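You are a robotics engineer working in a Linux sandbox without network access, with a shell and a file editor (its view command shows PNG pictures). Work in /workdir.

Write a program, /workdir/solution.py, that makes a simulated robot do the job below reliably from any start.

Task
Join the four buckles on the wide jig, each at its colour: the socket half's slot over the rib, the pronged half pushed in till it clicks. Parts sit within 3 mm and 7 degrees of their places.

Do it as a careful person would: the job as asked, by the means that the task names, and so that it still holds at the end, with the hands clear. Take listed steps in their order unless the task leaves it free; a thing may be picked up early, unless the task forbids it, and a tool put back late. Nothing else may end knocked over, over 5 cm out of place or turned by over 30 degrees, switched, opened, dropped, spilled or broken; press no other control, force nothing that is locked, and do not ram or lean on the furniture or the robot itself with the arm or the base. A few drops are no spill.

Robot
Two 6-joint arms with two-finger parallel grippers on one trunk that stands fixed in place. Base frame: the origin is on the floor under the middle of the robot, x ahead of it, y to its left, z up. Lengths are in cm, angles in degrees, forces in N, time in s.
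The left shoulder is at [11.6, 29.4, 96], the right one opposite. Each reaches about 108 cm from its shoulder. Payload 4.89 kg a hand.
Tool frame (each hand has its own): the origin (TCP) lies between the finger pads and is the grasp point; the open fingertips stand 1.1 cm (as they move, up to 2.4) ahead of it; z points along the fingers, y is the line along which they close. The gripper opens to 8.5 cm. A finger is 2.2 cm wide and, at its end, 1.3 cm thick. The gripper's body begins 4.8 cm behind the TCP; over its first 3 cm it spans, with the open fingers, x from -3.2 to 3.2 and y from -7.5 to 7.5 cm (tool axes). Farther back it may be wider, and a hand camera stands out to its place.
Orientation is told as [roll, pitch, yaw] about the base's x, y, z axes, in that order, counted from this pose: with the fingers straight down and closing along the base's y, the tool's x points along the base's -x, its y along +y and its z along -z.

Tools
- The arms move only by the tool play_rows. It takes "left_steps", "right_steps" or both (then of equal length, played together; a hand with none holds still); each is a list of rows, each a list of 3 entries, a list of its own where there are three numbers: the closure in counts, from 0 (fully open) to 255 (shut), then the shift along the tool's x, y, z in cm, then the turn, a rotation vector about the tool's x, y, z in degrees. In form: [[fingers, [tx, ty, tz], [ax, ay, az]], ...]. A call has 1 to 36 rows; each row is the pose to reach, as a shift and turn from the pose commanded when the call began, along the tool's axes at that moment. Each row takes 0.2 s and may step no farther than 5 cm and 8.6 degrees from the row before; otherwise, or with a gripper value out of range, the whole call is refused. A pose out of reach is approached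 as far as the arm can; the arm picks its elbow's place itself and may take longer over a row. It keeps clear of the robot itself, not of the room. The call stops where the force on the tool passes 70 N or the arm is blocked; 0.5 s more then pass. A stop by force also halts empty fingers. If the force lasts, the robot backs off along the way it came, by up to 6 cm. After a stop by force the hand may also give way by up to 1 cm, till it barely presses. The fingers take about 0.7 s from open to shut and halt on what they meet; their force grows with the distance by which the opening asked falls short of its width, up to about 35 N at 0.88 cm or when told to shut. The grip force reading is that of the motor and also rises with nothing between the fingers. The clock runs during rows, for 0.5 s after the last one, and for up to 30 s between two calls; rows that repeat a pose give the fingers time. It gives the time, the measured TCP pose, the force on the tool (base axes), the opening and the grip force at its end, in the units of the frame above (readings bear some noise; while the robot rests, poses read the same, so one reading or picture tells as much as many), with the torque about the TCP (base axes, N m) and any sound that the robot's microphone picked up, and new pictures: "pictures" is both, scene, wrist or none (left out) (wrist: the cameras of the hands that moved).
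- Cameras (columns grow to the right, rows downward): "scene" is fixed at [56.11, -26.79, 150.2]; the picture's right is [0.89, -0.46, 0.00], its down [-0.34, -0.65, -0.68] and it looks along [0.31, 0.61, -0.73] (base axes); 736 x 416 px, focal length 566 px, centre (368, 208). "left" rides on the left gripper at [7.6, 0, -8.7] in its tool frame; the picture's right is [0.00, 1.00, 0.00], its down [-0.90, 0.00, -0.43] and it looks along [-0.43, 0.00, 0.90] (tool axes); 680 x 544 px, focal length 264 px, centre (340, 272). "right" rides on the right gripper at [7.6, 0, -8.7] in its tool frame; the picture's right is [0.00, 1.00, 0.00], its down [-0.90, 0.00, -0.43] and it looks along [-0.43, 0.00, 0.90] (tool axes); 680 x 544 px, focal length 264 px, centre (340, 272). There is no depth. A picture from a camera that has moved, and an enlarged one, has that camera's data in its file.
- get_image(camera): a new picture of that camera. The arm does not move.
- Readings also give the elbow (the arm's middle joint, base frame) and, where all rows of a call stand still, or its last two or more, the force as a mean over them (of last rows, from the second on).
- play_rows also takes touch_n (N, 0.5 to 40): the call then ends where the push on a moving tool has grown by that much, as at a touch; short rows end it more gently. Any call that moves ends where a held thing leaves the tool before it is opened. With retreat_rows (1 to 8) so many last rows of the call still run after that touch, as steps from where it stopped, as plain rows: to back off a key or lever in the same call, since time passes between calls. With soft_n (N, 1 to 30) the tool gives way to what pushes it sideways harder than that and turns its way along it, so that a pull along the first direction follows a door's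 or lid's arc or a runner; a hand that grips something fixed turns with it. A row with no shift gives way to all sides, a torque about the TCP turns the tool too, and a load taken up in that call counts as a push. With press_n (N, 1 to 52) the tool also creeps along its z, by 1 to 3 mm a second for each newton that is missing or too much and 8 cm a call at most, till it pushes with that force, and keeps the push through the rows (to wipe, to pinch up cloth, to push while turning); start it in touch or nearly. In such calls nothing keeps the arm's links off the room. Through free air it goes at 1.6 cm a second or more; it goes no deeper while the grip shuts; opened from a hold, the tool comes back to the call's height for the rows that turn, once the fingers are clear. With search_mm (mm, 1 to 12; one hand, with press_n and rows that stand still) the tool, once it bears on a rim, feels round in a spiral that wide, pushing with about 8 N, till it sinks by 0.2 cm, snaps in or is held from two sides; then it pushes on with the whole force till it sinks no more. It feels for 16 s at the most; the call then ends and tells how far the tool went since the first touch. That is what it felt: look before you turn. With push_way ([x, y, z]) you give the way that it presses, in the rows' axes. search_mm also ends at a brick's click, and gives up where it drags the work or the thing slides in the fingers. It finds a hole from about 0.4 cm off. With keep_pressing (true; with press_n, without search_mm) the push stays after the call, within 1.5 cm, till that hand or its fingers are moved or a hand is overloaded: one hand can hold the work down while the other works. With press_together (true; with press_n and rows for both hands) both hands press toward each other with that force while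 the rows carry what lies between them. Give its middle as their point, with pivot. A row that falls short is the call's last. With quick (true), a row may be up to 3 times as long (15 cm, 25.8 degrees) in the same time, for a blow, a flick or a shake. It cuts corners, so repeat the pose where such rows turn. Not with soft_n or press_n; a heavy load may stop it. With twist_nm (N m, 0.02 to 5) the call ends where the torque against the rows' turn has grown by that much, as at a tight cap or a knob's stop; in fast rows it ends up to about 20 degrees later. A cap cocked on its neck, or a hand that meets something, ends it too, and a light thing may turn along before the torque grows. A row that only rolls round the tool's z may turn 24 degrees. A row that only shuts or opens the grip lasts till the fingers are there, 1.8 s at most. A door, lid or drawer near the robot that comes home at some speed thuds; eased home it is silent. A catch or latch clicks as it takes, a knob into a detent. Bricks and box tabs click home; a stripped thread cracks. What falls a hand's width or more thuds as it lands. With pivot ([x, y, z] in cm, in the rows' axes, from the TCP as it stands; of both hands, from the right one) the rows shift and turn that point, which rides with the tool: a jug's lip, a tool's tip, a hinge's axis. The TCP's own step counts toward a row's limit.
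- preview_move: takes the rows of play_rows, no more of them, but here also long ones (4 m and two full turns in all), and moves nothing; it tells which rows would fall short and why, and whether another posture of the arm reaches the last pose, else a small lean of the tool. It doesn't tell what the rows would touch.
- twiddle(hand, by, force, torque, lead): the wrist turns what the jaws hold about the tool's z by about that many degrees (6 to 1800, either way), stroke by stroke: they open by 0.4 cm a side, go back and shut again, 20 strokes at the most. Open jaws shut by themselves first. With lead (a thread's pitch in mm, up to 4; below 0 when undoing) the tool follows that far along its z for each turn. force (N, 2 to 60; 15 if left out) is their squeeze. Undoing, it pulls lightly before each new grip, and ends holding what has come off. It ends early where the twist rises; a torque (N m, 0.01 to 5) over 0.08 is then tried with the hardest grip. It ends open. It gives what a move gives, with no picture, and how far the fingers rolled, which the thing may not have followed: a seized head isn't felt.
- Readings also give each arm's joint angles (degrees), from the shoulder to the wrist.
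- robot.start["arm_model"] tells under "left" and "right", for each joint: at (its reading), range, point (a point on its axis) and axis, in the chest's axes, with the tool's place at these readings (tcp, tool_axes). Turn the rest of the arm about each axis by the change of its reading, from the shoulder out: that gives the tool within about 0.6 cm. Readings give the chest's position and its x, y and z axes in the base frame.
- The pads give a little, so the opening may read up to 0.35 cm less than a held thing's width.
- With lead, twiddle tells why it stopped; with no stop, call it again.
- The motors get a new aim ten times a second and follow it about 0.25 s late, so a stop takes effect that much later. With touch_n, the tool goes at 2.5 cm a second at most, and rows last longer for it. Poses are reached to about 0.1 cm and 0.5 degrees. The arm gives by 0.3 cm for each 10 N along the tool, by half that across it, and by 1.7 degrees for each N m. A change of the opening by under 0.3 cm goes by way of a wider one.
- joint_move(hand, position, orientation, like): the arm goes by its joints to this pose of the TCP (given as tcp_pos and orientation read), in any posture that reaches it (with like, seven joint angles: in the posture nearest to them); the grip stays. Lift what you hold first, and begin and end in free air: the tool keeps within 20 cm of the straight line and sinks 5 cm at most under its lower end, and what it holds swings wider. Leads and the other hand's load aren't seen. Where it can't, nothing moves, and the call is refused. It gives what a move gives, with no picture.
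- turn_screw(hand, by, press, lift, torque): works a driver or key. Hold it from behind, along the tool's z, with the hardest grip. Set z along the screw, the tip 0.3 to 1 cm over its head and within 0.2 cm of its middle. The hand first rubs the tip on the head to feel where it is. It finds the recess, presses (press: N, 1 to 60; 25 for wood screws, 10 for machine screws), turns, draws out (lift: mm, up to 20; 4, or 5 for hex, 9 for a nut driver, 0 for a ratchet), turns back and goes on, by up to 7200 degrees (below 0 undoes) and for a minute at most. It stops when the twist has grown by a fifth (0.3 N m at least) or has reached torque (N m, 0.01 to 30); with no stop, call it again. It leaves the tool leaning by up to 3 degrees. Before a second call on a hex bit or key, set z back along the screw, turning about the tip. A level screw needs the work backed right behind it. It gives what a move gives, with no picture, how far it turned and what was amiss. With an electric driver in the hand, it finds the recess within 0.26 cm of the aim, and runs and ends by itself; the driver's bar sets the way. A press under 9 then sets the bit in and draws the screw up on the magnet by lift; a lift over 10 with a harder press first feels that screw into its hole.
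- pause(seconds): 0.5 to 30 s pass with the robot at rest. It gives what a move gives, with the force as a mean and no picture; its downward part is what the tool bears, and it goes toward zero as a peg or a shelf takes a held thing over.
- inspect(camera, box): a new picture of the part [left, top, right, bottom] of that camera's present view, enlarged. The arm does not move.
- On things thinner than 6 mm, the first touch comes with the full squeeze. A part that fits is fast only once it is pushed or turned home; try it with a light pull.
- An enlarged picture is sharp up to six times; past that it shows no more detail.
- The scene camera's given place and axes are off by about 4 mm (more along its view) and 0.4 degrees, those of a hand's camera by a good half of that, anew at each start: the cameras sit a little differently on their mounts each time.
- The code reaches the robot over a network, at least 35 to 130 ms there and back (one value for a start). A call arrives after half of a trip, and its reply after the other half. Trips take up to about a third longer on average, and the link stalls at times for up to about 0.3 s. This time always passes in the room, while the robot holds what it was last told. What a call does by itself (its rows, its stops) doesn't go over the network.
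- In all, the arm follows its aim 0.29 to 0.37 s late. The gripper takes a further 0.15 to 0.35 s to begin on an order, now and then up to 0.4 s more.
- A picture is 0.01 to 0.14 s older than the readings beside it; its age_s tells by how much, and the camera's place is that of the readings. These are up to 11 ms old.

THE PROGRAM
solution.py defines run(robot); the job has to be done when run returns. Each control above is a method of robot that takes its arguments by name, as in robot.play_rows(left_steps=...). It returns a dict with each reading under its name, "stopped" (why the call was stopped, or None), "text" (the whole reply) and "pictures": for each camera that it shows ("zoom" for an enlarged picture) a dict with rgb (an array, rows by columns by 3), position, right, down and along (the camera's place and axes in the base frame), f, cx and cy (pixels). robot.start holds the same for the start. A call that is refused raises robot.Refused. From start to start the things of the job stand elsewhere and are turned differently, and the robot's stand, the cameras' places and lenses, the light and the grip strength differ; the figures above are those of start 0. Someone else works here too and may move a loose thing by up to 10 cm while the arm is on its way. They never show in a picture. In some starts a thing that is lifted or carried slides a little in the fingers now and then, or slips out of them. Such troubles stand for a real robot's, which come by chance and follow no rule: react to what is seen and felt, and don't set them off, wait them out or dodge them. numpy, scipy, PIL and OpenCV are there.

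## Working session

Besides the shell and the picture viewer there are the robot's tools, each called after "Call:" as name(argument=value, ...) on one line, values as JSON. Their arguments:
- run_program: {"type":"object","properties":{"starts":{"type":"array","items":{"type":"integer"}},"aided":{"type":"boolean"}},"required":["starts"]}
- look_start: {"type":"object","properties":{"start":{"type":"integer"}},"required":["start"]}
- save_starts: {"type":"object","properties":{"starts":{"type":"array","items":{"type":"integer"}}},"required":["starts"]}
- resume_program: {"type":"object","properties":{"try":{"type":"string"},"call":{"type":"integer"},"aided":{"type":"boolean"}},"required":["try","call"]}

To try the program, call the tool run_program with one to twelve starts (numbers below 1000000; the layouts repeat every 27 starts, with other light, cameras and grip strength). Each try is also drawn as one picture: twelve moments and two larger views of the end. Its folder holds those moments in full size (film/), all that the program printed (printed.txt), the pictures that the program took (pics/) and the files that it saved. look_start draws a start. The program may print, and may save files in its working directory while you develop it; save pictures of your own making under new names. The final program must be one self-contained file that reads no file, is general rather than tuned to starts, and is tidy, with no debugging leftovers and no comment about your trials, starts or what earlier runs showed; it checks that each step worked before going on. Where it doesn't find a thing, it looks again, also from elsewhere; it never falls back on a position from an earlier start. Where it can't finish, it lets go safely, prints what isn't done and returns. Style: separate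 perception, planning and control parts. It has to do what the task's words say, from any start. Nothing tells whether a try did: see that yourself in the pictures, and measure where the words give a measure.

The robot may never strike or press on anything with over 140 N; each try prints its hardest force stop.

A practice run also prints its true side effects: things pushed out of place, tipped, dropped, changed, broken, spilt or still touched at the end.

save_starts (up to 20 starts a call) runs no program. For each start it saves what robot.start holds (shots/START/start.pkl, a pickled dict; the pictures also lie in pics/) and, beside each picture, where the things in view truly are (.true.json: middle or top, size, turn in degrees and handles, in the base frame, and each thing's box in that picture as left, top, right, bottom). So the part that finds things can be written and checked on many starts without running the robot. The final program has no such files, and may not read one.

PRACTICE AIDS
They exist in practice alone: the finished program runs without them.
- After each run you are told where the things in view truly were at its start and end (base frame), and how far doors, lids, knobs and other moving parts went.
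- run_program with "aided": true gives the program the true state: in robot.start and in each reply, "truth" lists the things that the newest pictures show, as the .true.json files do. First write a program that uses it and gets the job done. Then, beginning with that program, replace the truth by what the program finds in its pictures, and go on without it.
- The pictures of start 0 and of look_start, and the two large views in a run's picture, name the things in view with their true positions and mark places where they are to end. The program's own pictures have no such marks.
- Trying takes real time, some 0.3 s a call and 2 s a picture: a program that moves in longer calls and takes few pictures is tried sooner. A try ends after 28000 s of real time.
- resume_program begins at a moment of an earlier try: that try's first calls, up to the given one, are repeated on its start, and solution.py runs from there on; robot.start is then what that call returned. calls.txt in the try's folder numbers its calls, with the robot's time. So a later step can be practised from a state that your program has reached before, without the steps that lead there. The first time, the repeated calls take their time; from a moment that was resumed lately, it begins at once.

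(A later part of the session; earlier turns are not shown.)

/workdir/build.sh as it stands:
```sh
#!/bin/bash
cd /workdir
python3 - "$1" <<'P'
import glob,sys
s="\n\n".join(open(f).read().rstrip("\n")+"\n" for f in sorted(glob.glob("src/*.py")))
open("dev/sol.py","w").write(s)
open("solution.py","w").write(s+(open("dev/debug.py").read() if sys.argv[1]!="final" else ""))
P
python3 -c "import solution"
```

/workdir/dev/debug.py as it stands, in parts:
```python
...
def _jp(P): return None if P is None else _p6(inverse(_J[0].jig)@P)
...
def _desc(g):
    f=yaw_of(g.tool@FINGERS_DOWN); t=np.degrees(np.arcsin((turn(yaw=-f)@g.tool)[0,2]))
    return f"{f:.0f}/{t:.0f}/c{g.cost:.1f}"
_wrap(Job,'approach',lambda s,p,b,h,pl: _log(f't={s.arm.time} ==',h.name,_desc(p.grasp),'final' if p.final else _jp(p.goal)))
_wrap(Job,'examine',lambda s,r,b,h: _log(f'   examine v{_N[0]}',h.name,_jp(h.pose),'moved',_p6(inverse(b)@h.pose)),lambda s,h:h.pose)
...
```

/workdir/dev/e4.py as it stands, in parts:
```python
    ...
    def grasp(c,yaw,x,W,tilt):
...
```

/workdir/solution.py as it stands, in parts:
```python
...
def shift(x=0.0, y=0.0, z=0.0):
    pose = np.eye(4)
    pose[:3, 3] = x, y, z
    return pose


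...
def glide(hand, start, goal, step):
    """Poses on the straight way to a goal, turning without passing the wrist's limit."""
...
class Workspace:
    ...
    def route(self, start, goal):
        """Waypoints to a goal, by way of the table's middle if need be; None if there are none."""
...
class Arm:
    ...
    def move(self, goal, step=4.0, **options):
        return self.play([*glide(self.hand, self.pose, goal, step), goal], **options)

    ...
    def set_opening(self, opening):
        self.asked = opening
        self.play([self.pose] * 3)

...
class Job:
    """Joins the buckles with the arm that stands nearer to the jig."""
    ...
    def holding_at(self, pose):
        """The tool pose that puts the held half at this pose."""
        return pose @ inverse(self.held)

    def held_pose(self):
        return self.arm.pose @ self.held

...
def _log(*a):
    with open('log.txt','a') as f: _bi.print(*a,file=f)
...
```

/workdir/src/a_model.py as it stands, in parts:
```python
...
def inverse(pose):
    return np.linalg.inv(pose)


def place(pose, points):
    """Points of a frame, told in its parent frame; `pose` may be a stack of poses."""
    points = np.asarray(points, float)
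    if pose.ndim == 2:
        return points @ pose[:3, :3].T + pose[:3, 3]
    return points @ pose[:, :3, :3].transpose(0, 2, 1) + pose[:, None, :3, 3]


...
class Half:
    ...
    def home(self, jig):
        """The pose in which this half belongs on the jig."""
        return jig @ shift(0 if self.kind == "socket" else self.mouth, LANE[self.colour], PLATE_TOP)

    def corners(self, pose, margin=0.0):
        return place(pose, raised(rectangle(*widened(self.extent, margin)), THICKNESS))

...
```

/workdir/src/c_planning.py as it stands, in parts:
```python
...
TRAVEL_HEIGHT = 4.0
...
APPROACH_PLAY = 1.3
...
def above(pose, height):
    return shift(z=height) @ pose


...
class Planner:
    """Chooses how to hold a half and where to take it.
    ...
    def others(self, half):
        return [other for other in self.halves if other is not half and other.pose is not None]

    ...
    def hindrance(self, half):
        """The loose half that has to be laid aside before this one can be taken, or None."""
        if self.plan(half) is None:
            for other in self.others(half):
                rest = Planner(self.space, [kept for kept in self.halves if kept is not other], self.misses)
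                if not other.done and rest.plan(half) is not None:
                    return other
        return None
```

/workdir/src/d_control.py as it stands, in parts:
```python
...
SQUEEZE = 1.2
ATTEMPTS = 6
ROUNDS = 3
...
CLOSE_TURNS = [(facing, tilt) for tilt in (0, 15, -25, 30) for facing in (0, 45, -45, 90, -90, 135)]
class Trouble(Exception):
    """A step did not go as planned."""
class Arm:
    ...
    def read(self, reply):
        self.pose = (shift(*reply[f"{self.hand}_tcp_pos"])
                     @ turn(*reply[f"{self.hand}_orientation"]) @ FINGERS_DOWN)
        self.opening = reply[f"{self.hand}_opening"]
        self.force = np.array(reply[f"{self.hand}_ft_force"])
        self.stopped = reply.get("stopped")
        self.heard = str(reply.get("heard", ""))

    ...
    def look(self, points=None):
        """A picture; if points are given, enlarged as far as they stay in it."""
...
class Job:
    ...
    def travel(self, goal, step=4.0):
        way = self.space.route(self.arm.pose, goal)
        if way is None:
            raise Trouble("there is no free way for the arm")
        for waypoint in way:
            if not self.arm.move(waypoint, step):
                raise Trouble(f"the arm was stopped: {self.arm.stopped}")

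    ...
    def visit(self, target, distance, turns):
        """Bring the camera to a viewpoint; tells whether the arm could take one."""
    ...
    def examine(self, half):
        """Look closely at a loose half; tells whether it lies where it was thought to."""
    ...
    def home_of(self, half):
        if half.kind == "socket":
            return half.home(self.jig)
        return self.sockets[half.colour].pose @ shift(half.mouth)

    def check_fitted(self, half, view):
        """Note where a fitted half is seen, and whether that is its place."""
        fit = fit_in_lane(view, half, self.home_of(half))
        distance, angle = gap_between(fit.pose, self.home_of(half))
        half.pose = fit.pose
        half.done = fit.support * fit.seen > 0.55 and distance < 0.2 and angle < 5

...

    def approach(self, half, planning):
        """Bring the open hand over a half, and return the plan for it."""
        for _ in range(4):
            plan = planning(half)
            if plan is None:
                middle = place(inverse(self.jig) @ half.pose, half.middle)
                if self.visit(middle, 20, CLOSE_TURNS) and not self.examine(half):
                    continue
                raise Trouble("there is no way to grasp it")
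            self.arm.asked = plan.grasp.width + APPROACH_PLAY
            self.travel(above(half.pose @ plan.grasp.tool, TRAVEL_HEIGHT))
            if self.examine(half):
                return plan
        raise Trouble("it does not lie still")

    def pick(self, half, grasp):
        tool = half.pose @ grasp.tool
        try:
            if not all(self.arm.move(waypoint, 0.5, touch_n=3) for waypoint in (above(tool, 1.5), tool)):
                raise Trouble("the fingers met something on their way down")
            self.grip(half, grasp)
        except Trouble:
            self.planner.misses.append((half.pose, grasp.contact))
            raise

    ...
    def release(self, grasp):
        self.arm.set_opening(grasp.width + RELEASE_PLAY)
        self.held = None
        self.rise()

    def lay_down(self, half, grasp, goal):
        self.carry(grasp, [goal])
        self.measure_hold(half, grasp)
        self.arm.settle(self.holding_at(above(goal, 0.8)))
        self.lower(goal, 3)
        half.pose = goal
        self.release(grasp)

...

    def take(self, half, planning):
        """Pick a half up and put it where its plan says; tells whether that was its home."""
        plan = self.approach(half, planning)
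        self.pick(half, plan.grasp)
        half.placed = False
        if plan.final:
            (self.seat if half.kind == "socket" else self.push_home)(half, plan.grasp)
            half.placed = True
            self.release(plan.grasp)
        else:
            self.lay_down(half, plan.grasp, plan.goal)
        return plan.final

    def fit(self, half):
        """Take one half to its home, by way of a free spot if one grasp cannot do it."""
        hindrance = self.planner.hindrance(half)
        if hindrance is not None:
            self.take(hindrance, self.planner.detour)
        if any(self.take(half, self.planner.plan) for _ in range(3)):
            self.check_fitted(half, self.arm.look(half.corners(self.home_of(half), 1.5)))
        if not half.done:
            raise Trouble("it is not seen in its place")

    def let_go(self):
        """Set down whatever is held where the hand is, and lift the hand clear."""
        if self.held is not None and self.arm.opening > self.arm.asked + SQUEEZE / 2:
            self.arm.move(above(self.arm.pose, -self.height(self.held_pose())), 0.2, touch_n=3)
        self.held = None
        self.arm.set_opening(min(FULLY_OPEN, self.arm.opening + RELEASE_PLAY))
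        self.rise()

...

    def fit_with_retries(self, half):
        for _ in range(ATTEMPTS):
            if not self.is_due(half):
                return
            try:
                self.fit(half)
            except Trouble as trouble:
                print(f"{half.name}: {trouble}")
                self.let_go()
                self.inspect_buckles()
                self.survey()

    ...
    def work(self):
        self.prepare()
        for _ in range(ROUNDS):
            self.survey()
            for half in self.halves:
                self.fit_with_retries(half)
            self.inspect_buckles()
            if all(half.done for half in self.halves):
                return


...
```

View /workdir/pics/t15.png

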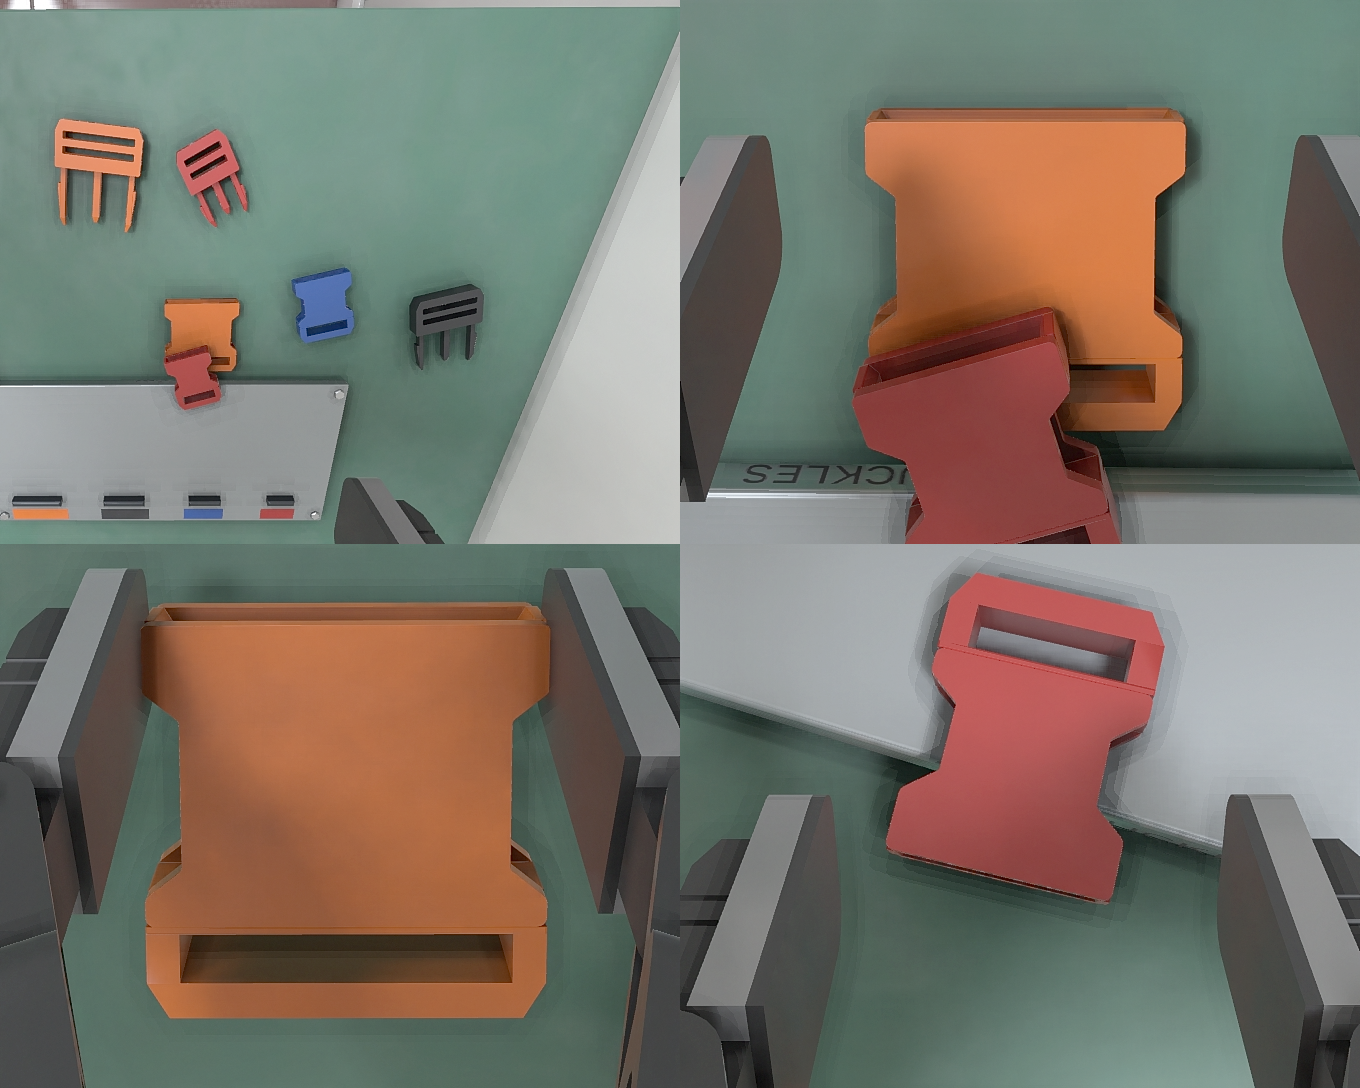

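```bash
cd /workdir; python3 - <<'E'
def sub(s,a,b):
    assert s.count(a)==1,(s.count(a),a)
    return s.replace(a,b)
p='src/d_control.py'; s=open(p).read()
a=s.index('    def approach(self'); b=s.index('    def pick(')
s=s[:a]+'''    def approach(self, half, planning):
        """Bring the open hand over a half and return its plan; None if a close look gives none."""
        for _ in range(4):
            plan = planning(half)
            if plan is not None:
                self.arm.asked = plan.grasp.width + APPROACH_PLAY
                self.travel(above(half.pose @ plan.grasp.tool, TRAVEL_HEIGHT))
            elif not self.visit(place(inverse(self.jig) @ half.pose, half.middle), 20, CLOSE_TURNS):
                return None
            if self.examine(half):
                return plan
        raise Trouble("it does not lie still")

'''+s[b:]
a=s.index('    def take(self'); b=s.index('    def let_go(')
s=s[:a]+'''    def take(self, half, plan):
        """Pick a half up and put it where its plan says."""
        self.pick(half, plan.grasp)
        half.placed = False
        if not plan.final:
            self.lay_down(half, plan.grasp, plan.goal)
            return
        (self.seat if half.kind == "socket" else self.push_home)(half, plan.grasp)
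        half.placed = True
        self.release(plan.grasp)
        self.check_fitted(half, self.arm.look(half.corners(self.home_of(half), 1.5)))
        if not half.done:
            raise Trouble("it is not seen in its place")

    def clear_way(self, half):
        """Lay aside the loose half that keeps this one from being taken home."""
        hindrance = self.planner.hindrance(half)
        plan = None if hindrance is None else self.approach(hindrance, self.planner.detour)
        if plan is None:
            raise Trouble("there is no way to grasp it")
        self.take(hindrance, plan)

    def advance(self, half):
        """Take a half home, or to a better spot, or make room for it."""
        plan = self.approach(half, self.planner.plan)
        if plan is None:
            self.clear_way(half)
        else:
            self.take(half, plan)

'''+s[b:]
s=sub(s,'''    def fit_with_retries(self, half):''','''    def fit(self, half):''')
s=sub(s,'''                self.fit(half)
            except''','''                self.advance(half)
            except''')
s=sub(s,'self.fit_with_retries(half)','self.fit(half)')
s=sub(s,'ATTEMPTS = 6','ATTEMPTS = 8')
open(p,'w').write(s)
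p='src/c_planning.py'; s=open(p).read()
a=s.index('        if self.plan(half) is None:\n            for other')
s=s[:a]+'''        for other in self.others(half):
            rest = Planner(self.space, [kept for kept in self.halves if kept is not other], self.misses)
            if not other.done and rest.plan(half) is not None:
                return other
        return None
'''
open(p,'w').write(s)
p='dev/debug.py'; s=open(p).read()
s=sub(s,"h.name,_desc(p.grasp),'final' if p.final else _jp(p.goal)))","h.name,p and _desc(p.grasp),p and ('final' if p.final else _jp(p.goal))))")
open(p,'w').write(s)
E
./build.sh dev; sed -n '/def approach/,$p' src/d_control.py
```

```text
    def approach(self, half, planning):
        """Bring the open hand over a half and return its plan; None if a close look gives none."""
        for _ in range(4):
            plan = planning(half)
            if plan is not None:
                self.arm.asked = plan.grasp.width + APPROACH_PLAY
                self.travel(above(half.pose @ plan.grasp.tool, TRAVEL_HEIGHT))
            elif not self.visit(place(inverse(self.jig) @ half.pose, half.middle), 20, CLOSE_TURNS):
                return None
            if self.examine(half):
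                return plan
        raise Trouble("it does not lie still")

    def pick(self, half, grasp):
        tool = half.pose @ grasp.tool
        try:
            if not all(self.arm.move(waypoint, 0.5, touch_n=3) for waypoint in (above(tool, 1.5), tool)):
                raise Trouble("the fingers met something on their way down")
            self.grip(half, grasp)
        except Trouble:
            self.planner.misses.append((half.pose, grasp.contact))
            raise

    def grip(self, half, grasp):
        tool = half.pose @ grasp.tool
        self.arm.settle(tool)
        self.arm.set_opening(grasp.width - SQUEEZE)
        x, _, z = place(inverse(tool), self.arm.pose[:3, 3])
        self.held = shift(-x, 0, -z) @ inverse(grasp.tool)
        self.check_grip(grasp)

    def gripping(self, grasp):
        return -0.45 < self.arm.opening - grasp.width < 0.25

    def check_grip(self, grasp):
        if not self.gripping(grasp):
            self.held = None
            raise Trouble("it is not between the fingers")

    def holding_at(self, pose):
        """The tool pose that puts the held half at this pose."""
        return pose @ inverse(self.held)

    def held_pose(self):
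        return self.arm.pose @ self.held

    def carry(self, grasp, goals):
        lifted = above(self.arm.pose, max(1.0, CARRY_HEIGHT - self.height(self.held_pose())))
        self.arm.move(lifted, 1.5)
        self.check_grip(grasp)
        for goal in goals:
            self.travel(self.holding_at(above(goal, CARRY_HEIGHT - self.height(goal))), 3.0)
            self.check_grip(grasp)

    def measure_hold(self, half, grasp):
        """See how the half sits in the fingers now."""
        self.check_grip(grasp)
        fit = fit_held(self.arm.look(half.corners(self.held_pose(), 1.0)), half, self.held_pose())
        if fit.support > 0.55:
            self.held = inverse(self.arm.pose) @ fit.pose

    def lower(self, goal, touch):
        """Lower the held half till it bears on something; returns its height over the goal."""
        self.arm.move(self.holding_at(above(goal, -0.45)), 0.1, touch_n=touch)
        return self.held_pose()[2, 3] - goal[2, 3]

    def release(self, grasp):
        self.arm.set_opening(grasp.width + RELEASE_PLAY)
        self.held = None
        self.rise()

    def lay_down(self, half, grasp, goal):
        self.carry(grasp, [goal])
        self.measure_hold(half, grasp)
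        self.arm.settle(self.holding_at(above(goal, 0.8)))
        self.lower(goal, 3)
        half.pose = goal
        self.release(grasp)

    def seat(self, half, grasp):
        """Set a socket half's slot over its rib."""
        home = self.home_of(half)
        self.carry(grasp, [home @ shift(-6.5), home])
        for nudge in ((0, 0), (0, 0), (0.1, 0.1), (-0.1, -0.1), (0.1, -0.1), (-0.1, 0.1)):
            self.measure_hold(half, grasp)
            goal = home @ shift(*nudge)
            self.arm.settle(self.holding_at(above(goal, RIB_TOP - PLATE_TOP + 0.3)))
            if self.lower(goal, 12) < 0.4:
                return
            self.carry(grasp, [home])
        self.lay_down(half, grasp, home @ shift(-5))
        raise Trouble("its slot does not go over the rib")

    def push_home(self, half, grasp):
        """Slide a pronged half along the plate into its socket till it clicks."""
        home = self.home_of(half)
        start = home @ entry(half)
        self.carry(grasp, [start])
        self.measure_hold(half, grasp)
        self.arm.settle(self.holding_at(above(start, 0.6)))
        level = self.lower(start, 3)
        for lift in (0, 0, 0.1):
            if self.slide_in(grasp, above(home, level + lift)):
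                return
            self.arm.move(self.holding_at(above(start, level)), 0.3, touch_n=15)
            self.grip_afresh(half, grasp)
            level = 0.0
            self.arm.settle(self.holding_at(start))
        raise Trouble("it does not click in")

    def slide_in(self, grasp, home):
        """Push on till the catch is heard, or till something bars the way."""
        if not (self.gripping(grasp) and self.arm.move(self.holding_at(home @ shift(-0.6)), 0.2, touch_n=8)):
            return False
        for depth in np.arange(0.15, 0.8, 0.15):
            free = self.arm.move(self.holding_at(home @ shift(depth)), 0.1, touch_n=14)
            if "snap" in self.arm.heard:
                return True
            if not (free and self.gripping(grasp)) or np.linalg.norm(self.arm.force) > 16:
                break
        return False

    def grip_afresh(self, half, grasp):
        """Let a pronged half come to lie flat in its lane, and take it again where it is seen."""
        self.arm.set_opening(grasp.width + RELEASE_PLAY)
        self.held = None
        home = self.home_of(half)
        lane = np.vstack([half.corners(pose, 1.0) for pose in (home, home @ entry(half))])
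        fit = fit_in_lane(self.arm.look(lane), half, home)
        if fit.support * fit.seen < 0.6:
            raise Trouble("it is no longer in its lane")
        half.pose = fit.pose
        self.arm.move(half.pose @ grasp.tool, 0.3, touch_n=5)
        self.grip(half, grasp)
        self.measure_hold(half, grasp)

    def take(self, half, plan):
        """Pick a half up and put it where its plan says."""
        self.pick(half, plan.grasp)
        half.placed = False
        if not plan.final:
            self.lay_down(half, plan.grasp, plan.goal)
            return
        (self.seat if half.kind == "socket" else self.push_home)(half, plan.grasp)
        half.placed = True
        self.release(plan.grasp)
        self.check_fitted(half, self.arm.look(half.corners(self.home_of(half), 1.5)))
        if not half.done:
            raise Trouble("it is not seen in its place")

    def clear_way(self, half):
        """Lay aside the loose half that keeps this one from being taken home."""
        hindrance = self.planner.hindrance(half)
        plan = None if hindrance is None else self.approach(hindrance, self.planner.detour)
        if plan is None:
            raise Trouble("there is no way to grasp it")
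        self.take(hindrance, plan)

    def advance(self, half):
        """Take a half home, or to a better spot, or make room for it."""
        plan = self.approach(half, self.planner.plan)
        if plan is None:
            self.clear_way(half)
        else:
            self.take(half, plan)

    def let_go(self):
        """Set down whatever is held where the hand is, and lift the hand clear."""
        if self.held is not None and self.arm.opening > self.arm.asked + SQUEEZE / 2:
            self.arm.move(above(self.arm.pose, -self.height(self.held_pose())), 0.2, touch_n=3)
        self.held = None
        self.arm.set_opening(min(FULLY_OPEN, self.arm.opening + RELEASE_PLAY))
        self.rise()

    # ---- the whole job ---------------------------------------------------------------

    def is_due(self, half):
        """Whether a half is loose and in sight, and its socket, if it needs one, is seated."""
        ready = half.kind == "socket" or self.sockets[half.colour].done
        return ready and not half.done and half.pose is not None

    def fit(self, half):
        for _ in range(ATTEMPTS):
            if not self.is_due(half):
                return
            try:
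                self.advance(half)
            except Trouble as trouble:
                print(f"{half.name}: {trouble}")
                self.let_go()
                self.inspect_buckles()
                self.survey()

    def inspect_buckles(self):
        """Look whether all that has been fitted is still in its place."""
        seated = [socket for socket in self.sockets.values() if socket.placed]
        if seated and self.visit(*JIG_VIEW):
            for socket in seated:
                pair = [half for half in self.halves if half.colour == socket.colour and half.placed]
                view = self.arm.look(np.vstack([half.corners(half.home(self.jig), 1.0) for half in pair]))
                for half in pair:
                    self.check_fitted(half, view)

    def work(self):
        self.prepare()
        for _ in range(ROUNDS):
            self.survey()
            for half in self.halves:
                self.fit(half)
            self.inspect_buckles()
            if all(half.done for half in self.halves):
                return


def run(robot):
    job = Job(robot)
    try:
        job.work()
    except (Trouble, robot.Refused) as trouble:
        print(f"Stopping: {trouble}")
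        if job.arm is not None:
            job.let_go()
    missing = [half.name for half in job.halves if not half.done]
    print("Not fitted: " + ", ".join(missing) if missing else "All four buckles are joined.")
```

```bash
cd /workdir; cat > dev/inject.py <<'E'


# ---- development fault injection (not part of the final program) ----
_RNG=[None]; _DROPS=[0]; _BLIND=[0]
_travel=Job.travel
def _t(self,goal,step=4.0):
    rng=_RNG[0]
    if self.held is not None and _DROPS[0]<5 and rng.random()<0.4:
        way=self.space.route(self.arm.pose,goal)
        if way and len(way)==1:
            _DROPS[0]+=1
            P=glide(self.arm.hand,self.arm.pose,goal,0.5); k=min(len(P)-1,int(rng.uniform(0.1,1.15)*len(P)))
            self.arm.move(P[k],step); _log('INJECT drop at',_jp(self.held_pose()))
            a=self.arm.asked; self.arm.set_opening(self.arm.opening+0.6); self.arm.set_opening(a)
            return
    _travel(self,goal,step)
Job.travel=_t
_slide=Job.slide_in; _SL=[0]
def _s(self,grasp,home):
    rng=_RNG[0]
    if _SL[0]<1 and rng.random()<0.25:
        _SL[0]+=1
        self.arm.move(self.holding_at(home@shift(-rng.uniform(0.5,2))),0.2,touch_n=8)
        if rng.random()<0.6:
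            _log('INJECT left inserted'); self.arm.set_opening(grasp.width+0.6)
        else: _log('INJECT aborted push')
        return False
    return _slide(self,grasp,home)
Job.slide_in=_s
_spot=spot_jig
def spot_jig(view):
    if _BLIND[0]>0:
        _BLIND[0]-=1; _log('INJECT blind; really',_spot(view) is not None); return None
    r=_spot(view); _log('spot',r is not None); return r
_run2=run
def run(robot):
    _RNG[0]=np.random.default_rng(int(robot.start['pictures']['scene']['rgb'].astype(np.int64).sum()))
    _BLIND[0]=int(_RNG[0].choice([0,1,3,4,4,5]))
    _run2(robot)
E
./build.sh dev; cat dev/inject.py >> solution.py; python3 -c "import solution"
```

```text
(no output)
```

Call:
run_program(starts=[27,28,29,30,31,32,33,34,36,37,38,40])

```text
start 27: the program ran to its end; ended at 9 s after 7 calls; force stops 0; side effects: none; picture: runs/014_start27/film.png
truly, at the start (base frame, cm): buckle socket half middle [80.4, 24.4, 74.6], turned -75.0 degrees; buckle socket half middle [82.0, 44.1, 74.6], turned -74.0 degrees; buckle socket half middle [86.1, 5.3, 74.6], turned -53.0 degrees; buckle socket half middle [79.9, 32.8, 74.6], turned -113.0 degrees; buckle prong half middle [70.1, 30.8, 74.6], turned -87.0 degrees; buckle prong half middle [80.1, 16.1, 74.6], turned -108.0 degrees; buckle prong half middle [74.4, 51.4, 74.6], turned -85.0 degrees; buckle prong half middle [69.6, 22.8, 74.6], turned -106.0 degrees; large lock plunger middle [73.4, -13.7, 76.1], turned -90.0 degrees; large lock plunger middle [73.4, -21.2, 76.1], turned -90.0 degrees; large lock shell middle [82.4, -13.7, 76.4], turned -90.0 degrees; lock parts board middle [77.8, -21.2, 75.6], turned -90.0 degrees; large lock plunger middle [73.4, -28.7, 76.1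], turned -90.0 degrees; large lock shell middle [82.4, -21.2, 76.4], turned -90.0 degrees; large lock shell middle [82.4, -28.7, 76.4], turned -90.0 degrees
truly, at the end (base frame, cm): buckle socket half middle [80.4, 24.4, 74.6], turned -75.0 degrees; buckle socket half middle [82.0, 44.1, 74.6], turned -74.0 degrees; buckle socket half middle [86.1, 5.3, 74.6], turned -53.0 degrees; buckle socket half middle [79.9, 32.8, 74.6], turned -113.0 degrees; buckle prong half middle [70.1, 30.8, 74.6], turned -87.0 degrees; buckle prong half middle [80.1, 16.1, 74.6], turned -108.0 degrees; buckle prong half middle [74.4, 51.4, 74.6], turned -85.0 degrees; buckle prong half middle [69.6, 22.8, 74.6], turned -106.0 degrees; large lock plunger middle [73.4, -13.7, 76.1], turned -90.0 degrees; large lock plunger middle [73.4, -21.2, 76.1], turned -90.0 degrees; large lock plunger middle [73.4, -28.7, 76.1], turned -90.0 degrees; lock parts board middle [77.8, -21.2, 75.6], turned -90.0 degrees
Stopping: the jig cannot be made out from above
Not fitted: red socket half, blue socket half, black socket half, orange socket half, red pronged half, blue p

start 28: the program ran to its end; ended at 1152 s after 627 calls; force stops 0; side effects: none; picture: runs/014_start28/film.png
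truly, at the start (base frame, cm): buckle socket half middle [78.2, -34.2, 74.6], turned -121.0 degrees; buckle socket half middle [101.5, -20.5, 74.6], turned -151.0 degrees; buckle socket half middle [72.7, -48.5, 74.6], turned -164.0 degrees; buckle socket half middle [87.1, -26.8, 74.6], turned -136.0 degrees; buckle prong half middle [78.8, -22.3, 74.6], turned -161.0 degrees; buckle prong half middle [61.5, -33.7, 74.6], turned -170.0 degrees; buckle prong half middle [89.5, -8.1, 74.6], turned -155.0 degrees; buckle prong half middle [67.6, -24.9, 74.6], turned -135.0 degrees; large lock plunger middle [49.3, -54.5, 76.1], turned -135.0 degrees; large lock spring middle [52.4, -57.6, 75.7], turned -135.0 degrees; large lock shell middle [55.6, -60.9, 76.4], turned -135.0 degrees; large lock plunger middle [44.0, -59.8, 76.1], turned -135.0 degrees; large lock spring middle [47.1, -62.9, 75.7], turned -135.0 degrees; large lock shell middle [50.3, -66.2, 76.4], turned -135.0 degrees; lock parts board middle [47.1, -62.9, 75.6], turned -135.0 degrees; large lock plunger middle [38.7, -65.1, 76.1], turned -135.0 degrees
truly, at the end (base frame, cm): buckle socket half middle [100.8, -32.5, 75.6], turned -135.0 degrees; buckle socket half middle [95.9, -37.2, 75.6], turned -135.0 degrees; buckle socket half middle [90.7, -42.2, 75.6], turned -135.0 degrees; buckle socket half middle [85.0, -47.6, 75.6], turned -135.0 degrees; buckle prong half middle [99.2, -30.9, 75.6], turned -135.0 degrees; buckle prong half middle [94.3, -35.6, 75.6], turned -135.0 degrees; buckle prong half middle [89.0, -40.6, 75.6], turned -135.0 degrees; buckle prong half middle [83.4, -46.0, 75.6], turned -135.0 degrees; leaflet middle [108.0, -54.6, 87.3], turned -139.0 degrees; large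 lock shell middle [55.6, -60.9, 76.4], turned -135.0 degrees
orange socket half: it is not between the fingers
orange socket half: it is not between the fingers
red pronged half: it is not between the fingers
red pronged half: it is not between the fingers
red pronged half: it does not lie still
red pronged half: it does not lie still
red pronged half: it does not lie still
red pronged half: it does not lie still
red pronged half: it does not lie still
red pronged half: it does not lie still
red pronged half: it does not lie still
red pronged half: it does not lie still
red pronged half: it does not lie still
red pronged half: it does not lie still
red pronged half: it does not lie still
red pronged half: it does not lie still
red pronged half: it does not lie still
red pronged half: it does not lie still
red pronged half: it does not lie still
red pronged half: it is not between the fingers
All four buckles are joined.

start 29: the program ran to its end; ended at 635 s after 311 calls; force stops 0; side effects: none; picture: runs/014_start29/film.png
truly, at the start (base frame, cm): buckle socket half middle [76.9, -32.9, 74.6], turned -129.0 degrees; buckle socket half middle [96.7, -25.0, 74.6], turned -121.0 degrees; buckle socket half middle [72.0, -56.6, 74.6], turned -103.0 degrees; buckle socket half middle [82.9, -27.5, 74.6], turned -135.0 degrees; buckle prong half middle [78.6, -21.5, 74.6], turned -128.0 degrees; buckle prong half middle [59.5, -36.2, 74.6], turned -174.0 degrees; buckle prong half middle [92.4, -13.9, 74.6], turned -106.0 degrees; buckle prong half middle [69.9, -27.9, 74.6], turned -167.0 degrees; large lock plunger middle [45.7, -58.1, 76.1], turned -135.0 degrees; large lock shell middle [52.1, -64.4, 76.4], turned -135.0 degrees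; large lock plunger middle [40.4, -63.4, 76.1], turned -135.0 degrees; large lock spring middle [43.6, -66.5, 75.7], turned -135.0 degrees; lock parts board middle [43.6, -66.5, 75.6], turned -135.0 degrees; large lock shell middle [46.8, -69.7, 76.4], turned -135.0 degrees; large lock plunger middle [35.1, -68.7, 76.1], turned -135.0 degrees; large lock spring middle [38.3, -71.8, 75.7], turned -135.0 degrees
truly, at the end (base frame, cm): buckle socket half middle [97.3, -36.1, 75.6], turned -135.0 degrees; buckle socket half middle [92.3, -40.8, 75.6], turned -135.0 degrees; buckle socket half middle [87.2, -45.7, 75.6], turned -135.0 degrees; buckle socket half middle [81.5, -51.1, 75.6], turned -135.0 degrees; buckle prong half middle [95.7, -34.4, 75.6], turned -135.0 degrees; buckle prong half middle [90.7, -39.2, 75.6], turned -135.0 degrees; buckle prong half middle [85.6, -44.0, 75.6], turned -135.0 degrees; buckle prong half middle [79.9, -49.5, 75.6], turned -135.0 degrees; leaflet middle [99.5, -56.4, 87.3], turned -141.0 degrees; large lock shell middle [52.1, -64.4, 76.4], turned -135.0 degrees
red socket half: it is no longer where it was seen
red socket half: it is not between the fingers
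red socket half: it is not between the fingers
red socket half: it is not between the fingers
red socket half: it is not between the fingers
red socket half: it is not between the fingers
red socket half: it is not between the fingers
All four buckles are joined.

start 30: the program ran to its end; ended at 508 s after 295 calls; force stops 0; side effects: none; picture: runs/014_start30/film.png
truly, at the start (base frame, cm): buckle socket half middle [77.5, 22.2, 74.6], turned -90.0 degrees; buckle socket half middle [78.1, 47.6, 74.6], turned -57.0 degrees; buckle socket half middle [90.7, 4.5, 74.6], turned -99.0 degrees; buckle socket half middle [79.7, 34.3, 74.6], turned -83.0 degrees; buckle prong half middle [70.6, 33.4, 74.6], turned -96.0 degrees; buckle prong half middle [77.1, 8.7, 74.6], turned -119.0 degrees; buckle prong half middle [67.0, 41.2, 74.6], turned -80.0 degrees; buckle prong half middle [66.5, 24.4, 74.6], turned -95.0 degrees; large lock plunger middle [73.4, -13.7, 76.1], turned -90.0 degrees; large lock plunger middle [73.4, -21.2, 76.1], turned -90.0 degrees; large lock shell middle [82.4, -13.7, 76.4], turned -90.0 degrees; lock parts board middle [77.8, -21.2, 75.6], turned -90.0 degrees; large lock shell middle [82.4, -21.2, 76.4], turned -90.0 degrees; large lock plunger middle [73.4, -28.7, 76.1], turned -90.0 degrees
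truly, at the end (base frame, cm): buckle socket half middle [94.3, 38.2, 75.6], turned -90.0 degrees; buckle socket half middle [94.2, 31.5, 75.6], turned -90.0 degrees; buckle socket half middle [93.9, 24.3, 75.6], turned -91.0 degrees; buckle socket half middle [93.8, 16.5, 75.6], turned -90.0 degrees; buckle prong half middle [92.0, 38.2, 75.6], turned -90.0 degrees; buckle prong half middle [91.9, 31.5, 75.6], turned -90.0 degrees; buckle prong half middle [91.7, 24.4, 75.6], turned -91.0 degrees; buckle prong half middle [91.5, 16.5, 75.6], turned -90.0 degrees; leaflet middle [113.6, 31.4, 87.3], turned -91.0 degrees; large lock plunger middle [73.4, -13.7, 76.1], turned -90.0 degrees; large lock shell middle [82.4, -13.7, 76.4], turned -90.0 degrees; large lock plunger middle [73.4, -21.2, 76.1], turned -90.0 degrees
blue socket half: it is not between the fingers
blue socket half: it is not between the fingers
blue socket half: it is not between the fingers
blue socket half: it is not between the fingers
blue socket half: it is not between the fingers
All four buckles are joined.

start 31: the program ran to its end; ended at 629 s after 359 calls; force stops 0; side effects: none; picture: runs/014_start31/film.png
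truly, at the start (base frame, cm): buckle socket half middle [80.2, -31.1, 74.6], turned -119.0 degrees; buckle socket half middle [91.9, -19.2, 74.6], turned -142.0 degrees; buckle socket half middle [70.1, -46.0, 74.6], turned -156.0 degrees; buckle socket half middle [83.3, -23.5, 74.6], turned -132.0 degrees; buckle prong half middle [76.7, -19.9, 74.6], turned -140.0 degrees; buckle prong half middle [61.0, -34.9, 74.6], turned -167.0 degrees; buckle prong half middle [98.1, -10.2, 74.6], turned -165.0 degrees; buckle prong half middle [71.3, -26.6, 74.6], turned -114.0 degrees; large lock plunger middle [49.3, -54.5, 76.1], turned -135.0 degrees; large lock plunger middle [44.0, -59.8, 76.1], turned -135.0 degrees; large lock shell middle [55.6, -60.9, 76.4], turned -135.0 degrees; lock parts board middle [47.1, -62.9, 75.6], turned -135.0 degrees; large lock shell middle [50.3, -66.2, 76.4], turned -135.0 degrees; large lock plunger middle [38.7, -65.1, 76.1], turned -135.0 degrees; large lock spring middle [41.8, -68.2, 75.7], turned -135.0 degrees; large lock shell middle [45.0, -71.5, 76.4], turned -135.0 degrees
truly, at the end (base frame, cm): buckle socket half middle [100.9, -32.5, 75.6], turned -135.0 degrees; buckle socket half middle [95.9, -37.3, 75.6], turned -135.0 degrees; buckle socket half middle [90.7, -42.2, 75.6], turned -135.0 degrees; buckle socket half middle [85.0, -47.6, 75.6], turned -135.0 degrees; buckle prong half middle [99.2, -30.8, 75.6], turned -135.0 degrees; buckle prong half middle [94.3, -35.6, 75.6], turned -135.0 degrees; buckle prong half middle [89.1, -40.5, 75.6], turned -135.0 degrees; buckle prong half middle [83.4, -46.0, 75.6], turned -135.0 degrees; leaflet middle [106.3, -53.6, 87.3], turned -135.0 degrees
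black socket half: it is not between the fingers
black socket half: it is not between the fingers
black socket half: it is no longer where it was seen
black socket half: it is not between the fingers
black socket half: it is not between the fingers
orange socket half: it is not between the fingers
blue pronged half: it does not click in
All four buckles are joined.

start 32: the program ran to its end; ended at 587 s after 304 calls; force stops 0; side effects: none; picture: runs/014_start32/film.png
truly, at the start (base frame, cm): buckle socket half middle [74.7, -31.7, 74.6], turned -109.0 degrees; buckle socket half middle [93.0, -14.4, 74.6], turned -132.0 degrees; buckle socket half middle [68.4, -43.7, 74.6], turned -164.0 degrees; buckle socket half middle [85.2, -23.1, 74.6], turned -123.0 degrees; buckle prong half middle [76.5, -17.2, 74.6], turned -150.0 degrees; buckle prong half middle [62.0, -38.5, 74.6], turned -127.0 degrees; buckle prong half middle [81.7, -12.0, 74.6], turned -119.0 degrees; buckle prong half middle [71.7, -22.9, 74.6], turned -135.0 degrees; large lock shell middle [55.6, -60.9, 76.4], turned -135.0 degrees; large lock plunger middle [49.3, -54.5, 76.1], turned -135.0 degrees; large lock shell middle [50.3, -66.2, 76.4], turned -135.0 degrees; large lock plunger middle [44.0, -59.8, 76.1], turned -135.0 degrees; large lock spring middle [47.1, -62.9, 75.7], turned -135.0 degrees; lock parts board middle [47.1, -62.9, 75.6], turned -135.0 degrees; large lock shell middle [45.0, -71.5, 76.4], turned -135.0 degrees; large lock plunger middle [38.7, -65.1, 76.1], turned -135.0 degrees
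truly, at the end (base frame, cm): buckle socket half middle [100.8, -32.5, 75.6], turned -135.0 degrees; buckle socket half middle [95.9, -37.2, 75.6], turned -135.0 degrees; buckle socket half middle [90.7, -42.2, 75.6], turned -135.0 degrees; buckle socket half middle [85.0, -47.6, 75.6], turned -135.0 degrees; buckle prong half middle [99.2, -30.9, 75.6], turned -135.0 degrees; buckle prong half middle [94.3, -35.6, 75.6], turned -135.0 degrees; buckle prong half middle [89.1, -40.6, 75.6], turned -135.0 degrees; buckle prong half middle [83.4, -46.0, 75.6], turned -135.0 degrees; leaflet middle [107.4, -51.9, 87.3], turned -134.0 degrees; large lock shell middle [55.6, -60.9, 76.4], turned -135.0 degrees
red socket half: it is not between the fingers
red socket half: it is not between the fingers
blue socket half: it is no longer where it was seen
blue socket half: it is not between the fingers
black socket half: it is not between the fingers
black socket half: it is not between the fingers
All four buckles are joined.

start 33: the program ran to its end; ended at 551 s after 294 calls; force stops 0; side effects: none; picture: runs/014_start33/film.png
truly, at the start (base frame, cm): buckle socket half middle [76.2, -28.5, 74.6], turned -158.0 degrees; buckle socket half middle [92.2, -19.9, 74.6], turned -114.0 degrees; buckle socket half middle [74.2, -50.6, 74.6], turned -120.0 degrees; buckle socket half middle [86.1, -24.2, 74.6], turned -123.0 degrees; buckle prong half middle [77.7, -18.2, 74.6], turned -107.0 degrees; buckle prong half middle [64.4, -43.2, 74.6], turned -128.0 degrees; buckle prong half middle [93.7, -10.2, 74.6], turned -150.0 degrees; buckle prong half middle [68.7, -24.2, 74.6], turned -134.0 degrees; large lock plunger middle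 [49.3, -54.5, 76.1], turned -135.0 degrees; large lock spring middle [52.4, -57.6, 75.7], turned -135.0 degrees; large lock shell middle [55.6, -60.9, 76.4], turned -135.0 degrees; large lock plunger middle [44.0, -59.8, 76.1], turned -135.0 degrees; large lock spring middle [47.1, -62.9, 75.7], turned -135.0 degrees; lock parts board middle [47.1, -62.9, 75.6], turned -135.0 degrees; large lock shell middle [50.3, -66.2, 76.4], turned -135.0 degrees; large lock plunger middle [38.7, -65.1, 76.1], turned -135.0 degrees
truly, at the end (base frame, cm): buckle socket half middle [100.9, -32.5, 75.6], turned -135.0 degrees; buckle socket half middle [96.0, -37.2, 75.6], turned -136.0 degrees; buckle socket half middle [90.7, -42.2, 75.6], turned -135.0 degrees; buckle socket half middle [85.0, -47.6, 75.6], turned -135.0 degrees; buckle prong half middle [99.2, -30.8, 75.6], turned -135.0 degrees; buckle prong half middle [94.4, -35.5, 75.6], turned -136.0 degrees; buckle prong half middle [89.0, -40.6, 75.6], turned -135.0 degrees; buckle prong half middle [83.4, -46.0, 75.6], turned -135.0 degrees; leaflet middle [108.1, -54.4, 87.3], turned -134.0 degrees; large lock shell middle [55.6, -60.9, 76.4], turned -135.0 degrees
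red socket half: it is not between the fingers
red socket half: it is not between the fingers
red socket half: it is not between the fingers
black socket half: it is not between the fingers
black socket half: it is not between the fingers
All four buckles are joined.

start 34: the program ran to its end; ended at 669 s after 343 calls; force stops 0; side effects: none; picture: runs/014_start34/film.png
truly, at the start (base frame, cm): buckle socket half middle [81.6, -33.3, 74.6], turned -142.0 degrees; buckle socket half middle [102.3, -17.0, 74.6], turned -108.0 degrees; buckle socket half middle [71.2, -43.1, 74.6], turned -171.0 degrees; buckle socket half middle [83.5, -25.1, 74.6], turned -131.0 degrees; buckle prong half middle [82.5, -14.6, 74.6], turned -146.0 degrees; buckle prong half middle [60.9, -41.3, 74.6], turned -131.0 degrees; buckle prong half middle [88.0, -10.1, 74.6], turned -115.0 degrees; buckle prong half middle [71.6, -22.2, 74.6], turned -144.0 degrees; large lock shell middle [55.6, -60.9, 76.4], turned -135.0 degrees; large lock plunger middle [49.3, -54.5, 76.1], turned -135.0 degrees; large lock shell middle [50.3, -66.2, 76.4], turned -135.0 degrees; large lock spring middle [47.1, -62.9, 75.7], turned -135.0 degrees; large lock plunger middle [44.0, -59.8, 76.1], turned -135.0 degrees; lock parts board middle [47.1, -62.9, 75.6], turned -135.0 degrees; large lock shell middle [45.0, -71.5, 76.4], turned -135.0 degrees; large lock spring middle [41.8, -68.2, 75.7], turned -135.0 degrees
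truly, at the end (base frame, cm): buckle socket half middle [100.8, -32.5, 75.6], turned -135.0 degrees; buckle socket half middle [96.0, -37.2, 75.6], turned -135.0 degrees; buckle socket half middle [90.6, -42.2, 75.6], turned -135.0 degrees; buckle socket half middle [85.0, -47.6, 75.6], turned -135.0 degrees; buckle prong half middle [99.1, -30.9, 75.6], turned -135.0 degrees; buckle prong half middle [94.3, -35.6, 75.6], turned -135.0 degrees; buckle prong half middle [89.0, -40.6, 75.6], turned -135.0 degrees; buckle prong half middle [83.4, -46.0, 75.6], turned -135.0 degrees; leaflet middle [107.8, -50.1, 87.3], turned -128.0 degrees; large lock shell middle [55.6, -60.9, 76.4], turned -135.0 degrees
red socket half: it is not between the fingers
red socket half: it is not between the fingers
red socket half: it is not between the fingers
red socket half: it is not between the fingers
red socket half: it is not between the fingers
red socket half: it is not between the fingers
orange pronged half: the arm was stopped: stopped in row 7 (right hand): the held thing left the tool; the com
All four buckles are joined.

start 36: the program ran to its end; ended at 522 s after 283 calls; force stops 0; side effects: none; picture: runs/014_start36/film.png
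truly, at the start (base frame, cm): buckle socket half middle [79.8, -26.7, 74.6], turned -146.0 degrees; buckle socket half middle [100.5, -11.2, 74.6], turned -118.0 degrees; buckle socket half middle [75.0, -42.6, 74.6], turned -130.0 degrees; buckle socket half middle [85.6, -21.7, 74.6], turned -139.0 degrees; buckle prong half middle [92.3, -16.6, 74.6], turned -139.0 degrees; buckle prong half middle [63.4, -30.6, 74.6], turned -132.0 degrees; buckle prong half middle [89.6, -7.4, 74.6], turned -134.0 degrees; buckle prong half middle [73.0, -22.2, 74.6], turned -142.0 degrees; large lock plunger middle [52.8, -51.0, 76.1], turned -135.0 degrees; large lock spring middle [55.9, -54.1, 75.7], turned -135.0 degrees; large lock plunger middle [47.5, -56.3, 76.1], turned -135.0 degrees; large lock shell middle [59.2, -57.3, 76.4], turned -135.0 degrees; large lock spring middle [50.6, -59.4, 75.7], turned -135.0 degrees; lock parts board middle [50.6, -59.4, 75.6], turned -135.0 degrees; large lock shell middle [53.9, -62.7, 76.4], turned -135.0 degrees; large lock plunger middle [42.2, -61.6, 76.1], turned -135.0 degrees
truly, at the end (base frame, cm): buckle socket half middle [104.3, -29.0, 75.6], turned -135.0 degrees; buckle socket half middle [99.4, -33.7, 75.6], turned -135.0 degrees; buckle socket half middle [94.2, -38.7, 75.6], turned -135.0 degrees; buckle socket half middle [88.6, -44.0, 75.6], turned -135.0 degrees; buckle prong half middle [102.7, -27.4, 75.6], turned -135.0 degrees; buckle prong half middle [97.8, -32.1, 75.6], turned -135.0 degrees; buckle prong half middle [92.6, -37.0, 75.6], turned -135.0 degrees; buckle prong half middle [87.0, -42.4, 75.6], turned -135.0 degrees; leaflet middle [115.5, -44.9, 87.3], turned -137.0 degrees; large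 lock shell middle [59.2, -57.3, 76.4], turned -135.0 degrees
blue socket half: it is not between the fingers
blue socket half: it is not between the fingers
orange socket half: it is not between the fingers
orange socket half: it is not between the fingers
orange socket half: it is not between the fingers
All four buckles are joined.

start 37: the program ran to its end; ended at 626 s after 306 calls; force stops 0; side effects: none; picture: runs/014_start37/film.png
truly, at the start (base frame, cm): buckle socket half middle [85.5, -28.9, 74.6], turned -107.0 degrees; buckle socket half middle [95.9, -10.5, 74.6], turned -134.0 degrees; buckle socket half middle [73.7, -34.4, 74.6], turned -157.0 degrees; buckle socket half middle [89.5, -20.8, 74.6], turned -111.0 degrees; buckle prong half middle [84.1, -13.7, 74.6], turned -129.0 degrees; buckle prong half middle [63.5, -36.0, 74.6], turned -137.0 degrees; buckle prong half middle [87.7, -7.1, 74.6], turned -146.0 degrees; buckle prong half middle [74.3, -21.4, 74.6], turned -152.0 degrees; large lock plunger middle [52.8, -51.0, 76.1], turned -135.0 degrees; large lock shell middle [59.2, -57.3, 76.4], turned -135.0 degrees; large lock plunger middle [47.5, -56.3, 76.1], turned -135.0 degrees; large lock shell middle [53.9, -62.7, 76.4], turned -135.0 degrees; large lock spring middle [50.6, -59.4, 75.7], turned -135.0 degrees; lock parts board middle [50.6, -59.4, 75.6], turned -135.0 degrees; large lock plunger middle [42.2, -61.6, 76.1], turned -135.0 degrees; large lock shell middle [48.6, -68.0, 76.4], turned -135.0 degrees
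truly, at the end (base frame, cm): buckle socket half middle [104.4, -28.9, 75.6], turned -135.0 degrees; buckle socket half middle [99.4, -33.7, 75.6], turned -135.0 degrees; buckle socket half middle [94.2, -38.6, 75.6], turned -135.0 degrees; buckle socket half middle [88.6, -44.0, 75.6], turned -135.0 degrees; buckle prong half middle [102.8, -27.3, 75.6], turned -135.0 degrees; buckle prong half middle [97.8, -32.1, 75.6], turned -135.0 degrees; buckle prong half middle [92.6, -37.0, 75.6], turned -135.0 degrees; buckle prong half middle [87.0, -42.4, 75.6], turned -135.0 degrees; leaflet middle [109.2, -51.6, 87.3], turned -126.0 degrees
red socket half: it is not between the fingers
red socket half: it is not between the fingers
red socket half: it is not between the fingers
red socket half: it is not between the fingers
red socket half: it is not between the fingers
red socket half: it is not between the fingers
red socket half: it is not between the fingers
All four buckles are joined.

start 38: the program ran to its end; ended at 537 s after 278 calls; force stops 0; side effects: none; picture: runs/014_start38/film.png
truly, at the start (base frame, cm): buckle socket half middle [77.3, -36.0, 74.6], turned -143.0 degrees; buckle socket half middle [100.3, -16.7, 74.6], turned -139.0 degrees; buckle socket half middle [73.9, -48.8, 74.6], turned -168.0 degrees; buckle socket half middle [86.7, -24.2, 74.6], turned -130.0 degrees; buckle prong half middle [76.4, -19.7, 74.6], turned -163.0 degrees; buckle prong half middle [65.0, -41.7, 74.6], turned -168.0 degrees; buckle prong half middle [88.3, -8.8, 74.6], turned -166.0 degrees; buckle prong half middle [71.6, -26.0, 74.6], turned -145.0 degrees; large lock plunger middle [49.3, -54.5, 76.1], turned -135.0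 degrees; large lock plunger middle [44.0, -59.8, 76.1], turned -135.0 degrees; large lock shell middle [55.6, -60.9, 76.4], turned -135.0 degrees; large lock plunger middle [38.7, -65.1, 76.1], turned -135.0 degrees; lock parts board middle [47.1, -62.9, 75.6], turned -135.0 degrees; large lock shell middle [50.3, -66.2, 76.4], turned -135.0 degrees; large lock shell middle [45.0, -71.5, 76.4], turned -135.0 degrees
truly, at the end (base frame, cm): buckle socket half middle [100.9, -32.5, 75.6], turned -135.0 degrees; buckle socket half middle [95.9, -37.3, 75.6], turned -135.0 degrees; buckle socket half middle [90.7, -42.1, 75.6], turned -135.0 degrees; buckle socket half middle [85.1, -47.5, 75.6], turned -135.0 degrees; buckle prong half middle [99.2, -30.8, 75.6], turned -135.0 degrees; buckle prong half middle [94.3, -35.6, 75.6], turned -135.0 degrees; buckle prong half middle [89.1, -40.5, 75.6], turned -135.0 degrees; buckle prong half middle [83.5, -45.9, 75.6], turned -135.0 degrees; leaflet middle [106.0, -56.2, 87.3], turned -134.0 degrees
red socket half: it is not between the fingers
red socket half: it is not between the fingers
red socket half: it is not between the fingers
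red socket half: it is not between the fingers
blue socket half: it is not between the fingers
All four buckles are joined.

start 40: the program ran to its end; ended at 520 s after 281 calls; force stops 0; side effects: none; picture: runs/014_start40/film.png
truly, at the start (base frame, cm): buckle socket half middle [80.1, 23.2, 74.6], turned -68.0 degrees; buckle socket half middle [86.2, 45.3, 74.6], turned -84.0 degrees; buckle socket half middle [76.9, 8.6, 74.6], turned -66.0 degrees; buckle socket half middle [80.8, 30.5, 74.6], turned -96.0 degrees; buckle prong half middle [80.3, 39.1, 74.6], turned -102.0 degrees; buckle prong half middle [67.9, 9.5, 74.6], turned -105.0 degrees; buckle prong half middle [68.5, 40.2, 74.6], turned -109.0 degrees; buckle prong half middle [70.5, 21.1, 74.6], turned -95.0 degrees; large lock plunger middle [73.4, -13.7, 76.1], turned -90.0 degrees; large lock plunger middle [73.4, -21.2, 76.1], turned -90.0 degrees; large lock shell middle [82.4, -13.7, 76.4], turned -90.0 degrees; lock parts board middle [77.8, -21.2, 75.6], turned -90.0 degrees; large lock shell middle [82.4, -21.2, 76.4], turned -90.0 degrees
truly, at the end (base frame, cm): buckle socket half middle [94.3, 38.3, 75.6], turned -90.0 degrees; buckle socket half middle [94.2, 31.4, 75.6], turned -90.0 degrees; buckle socket half middle [94.0, 24.2, 75.6], turned -90.0 degrees; buckle socket half middle [93.8, 16.4, 75.6], turned -90.0 degrees; buckle prong half middle [92.0, 38.3, 75.6], turned -90.0 degrees; buckle prong half middle [91.9, 31.4, 75.6], turned -90.0 degrees; buckle prong half middle [91.7, 24.2, 75.6], turned -90.0 degrees; buckle prong half middle [91.5, 16.4, 75.6], turned -90.0 degrees; leaflet middle [109.9, 31.8, 87.3], turned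 -81.0 degrees; large lock plunger middle [73.4, -13.7, 76.1], turned -90.0 degrees; large lock shell middle [82.4, -13.7, 76.4], turned -90.0 degrees; large lock plunger middle [73.4, -21.2, 76.1], turned -90.0 degrees
blue socket half: it is not between the fingers
blue socket half: it is not between the fingers
blue socket half: it is not between the fingers
black socket half: it is not between the fingers
black pronged half: it is not between the fingers
All four buckles are joined.
```

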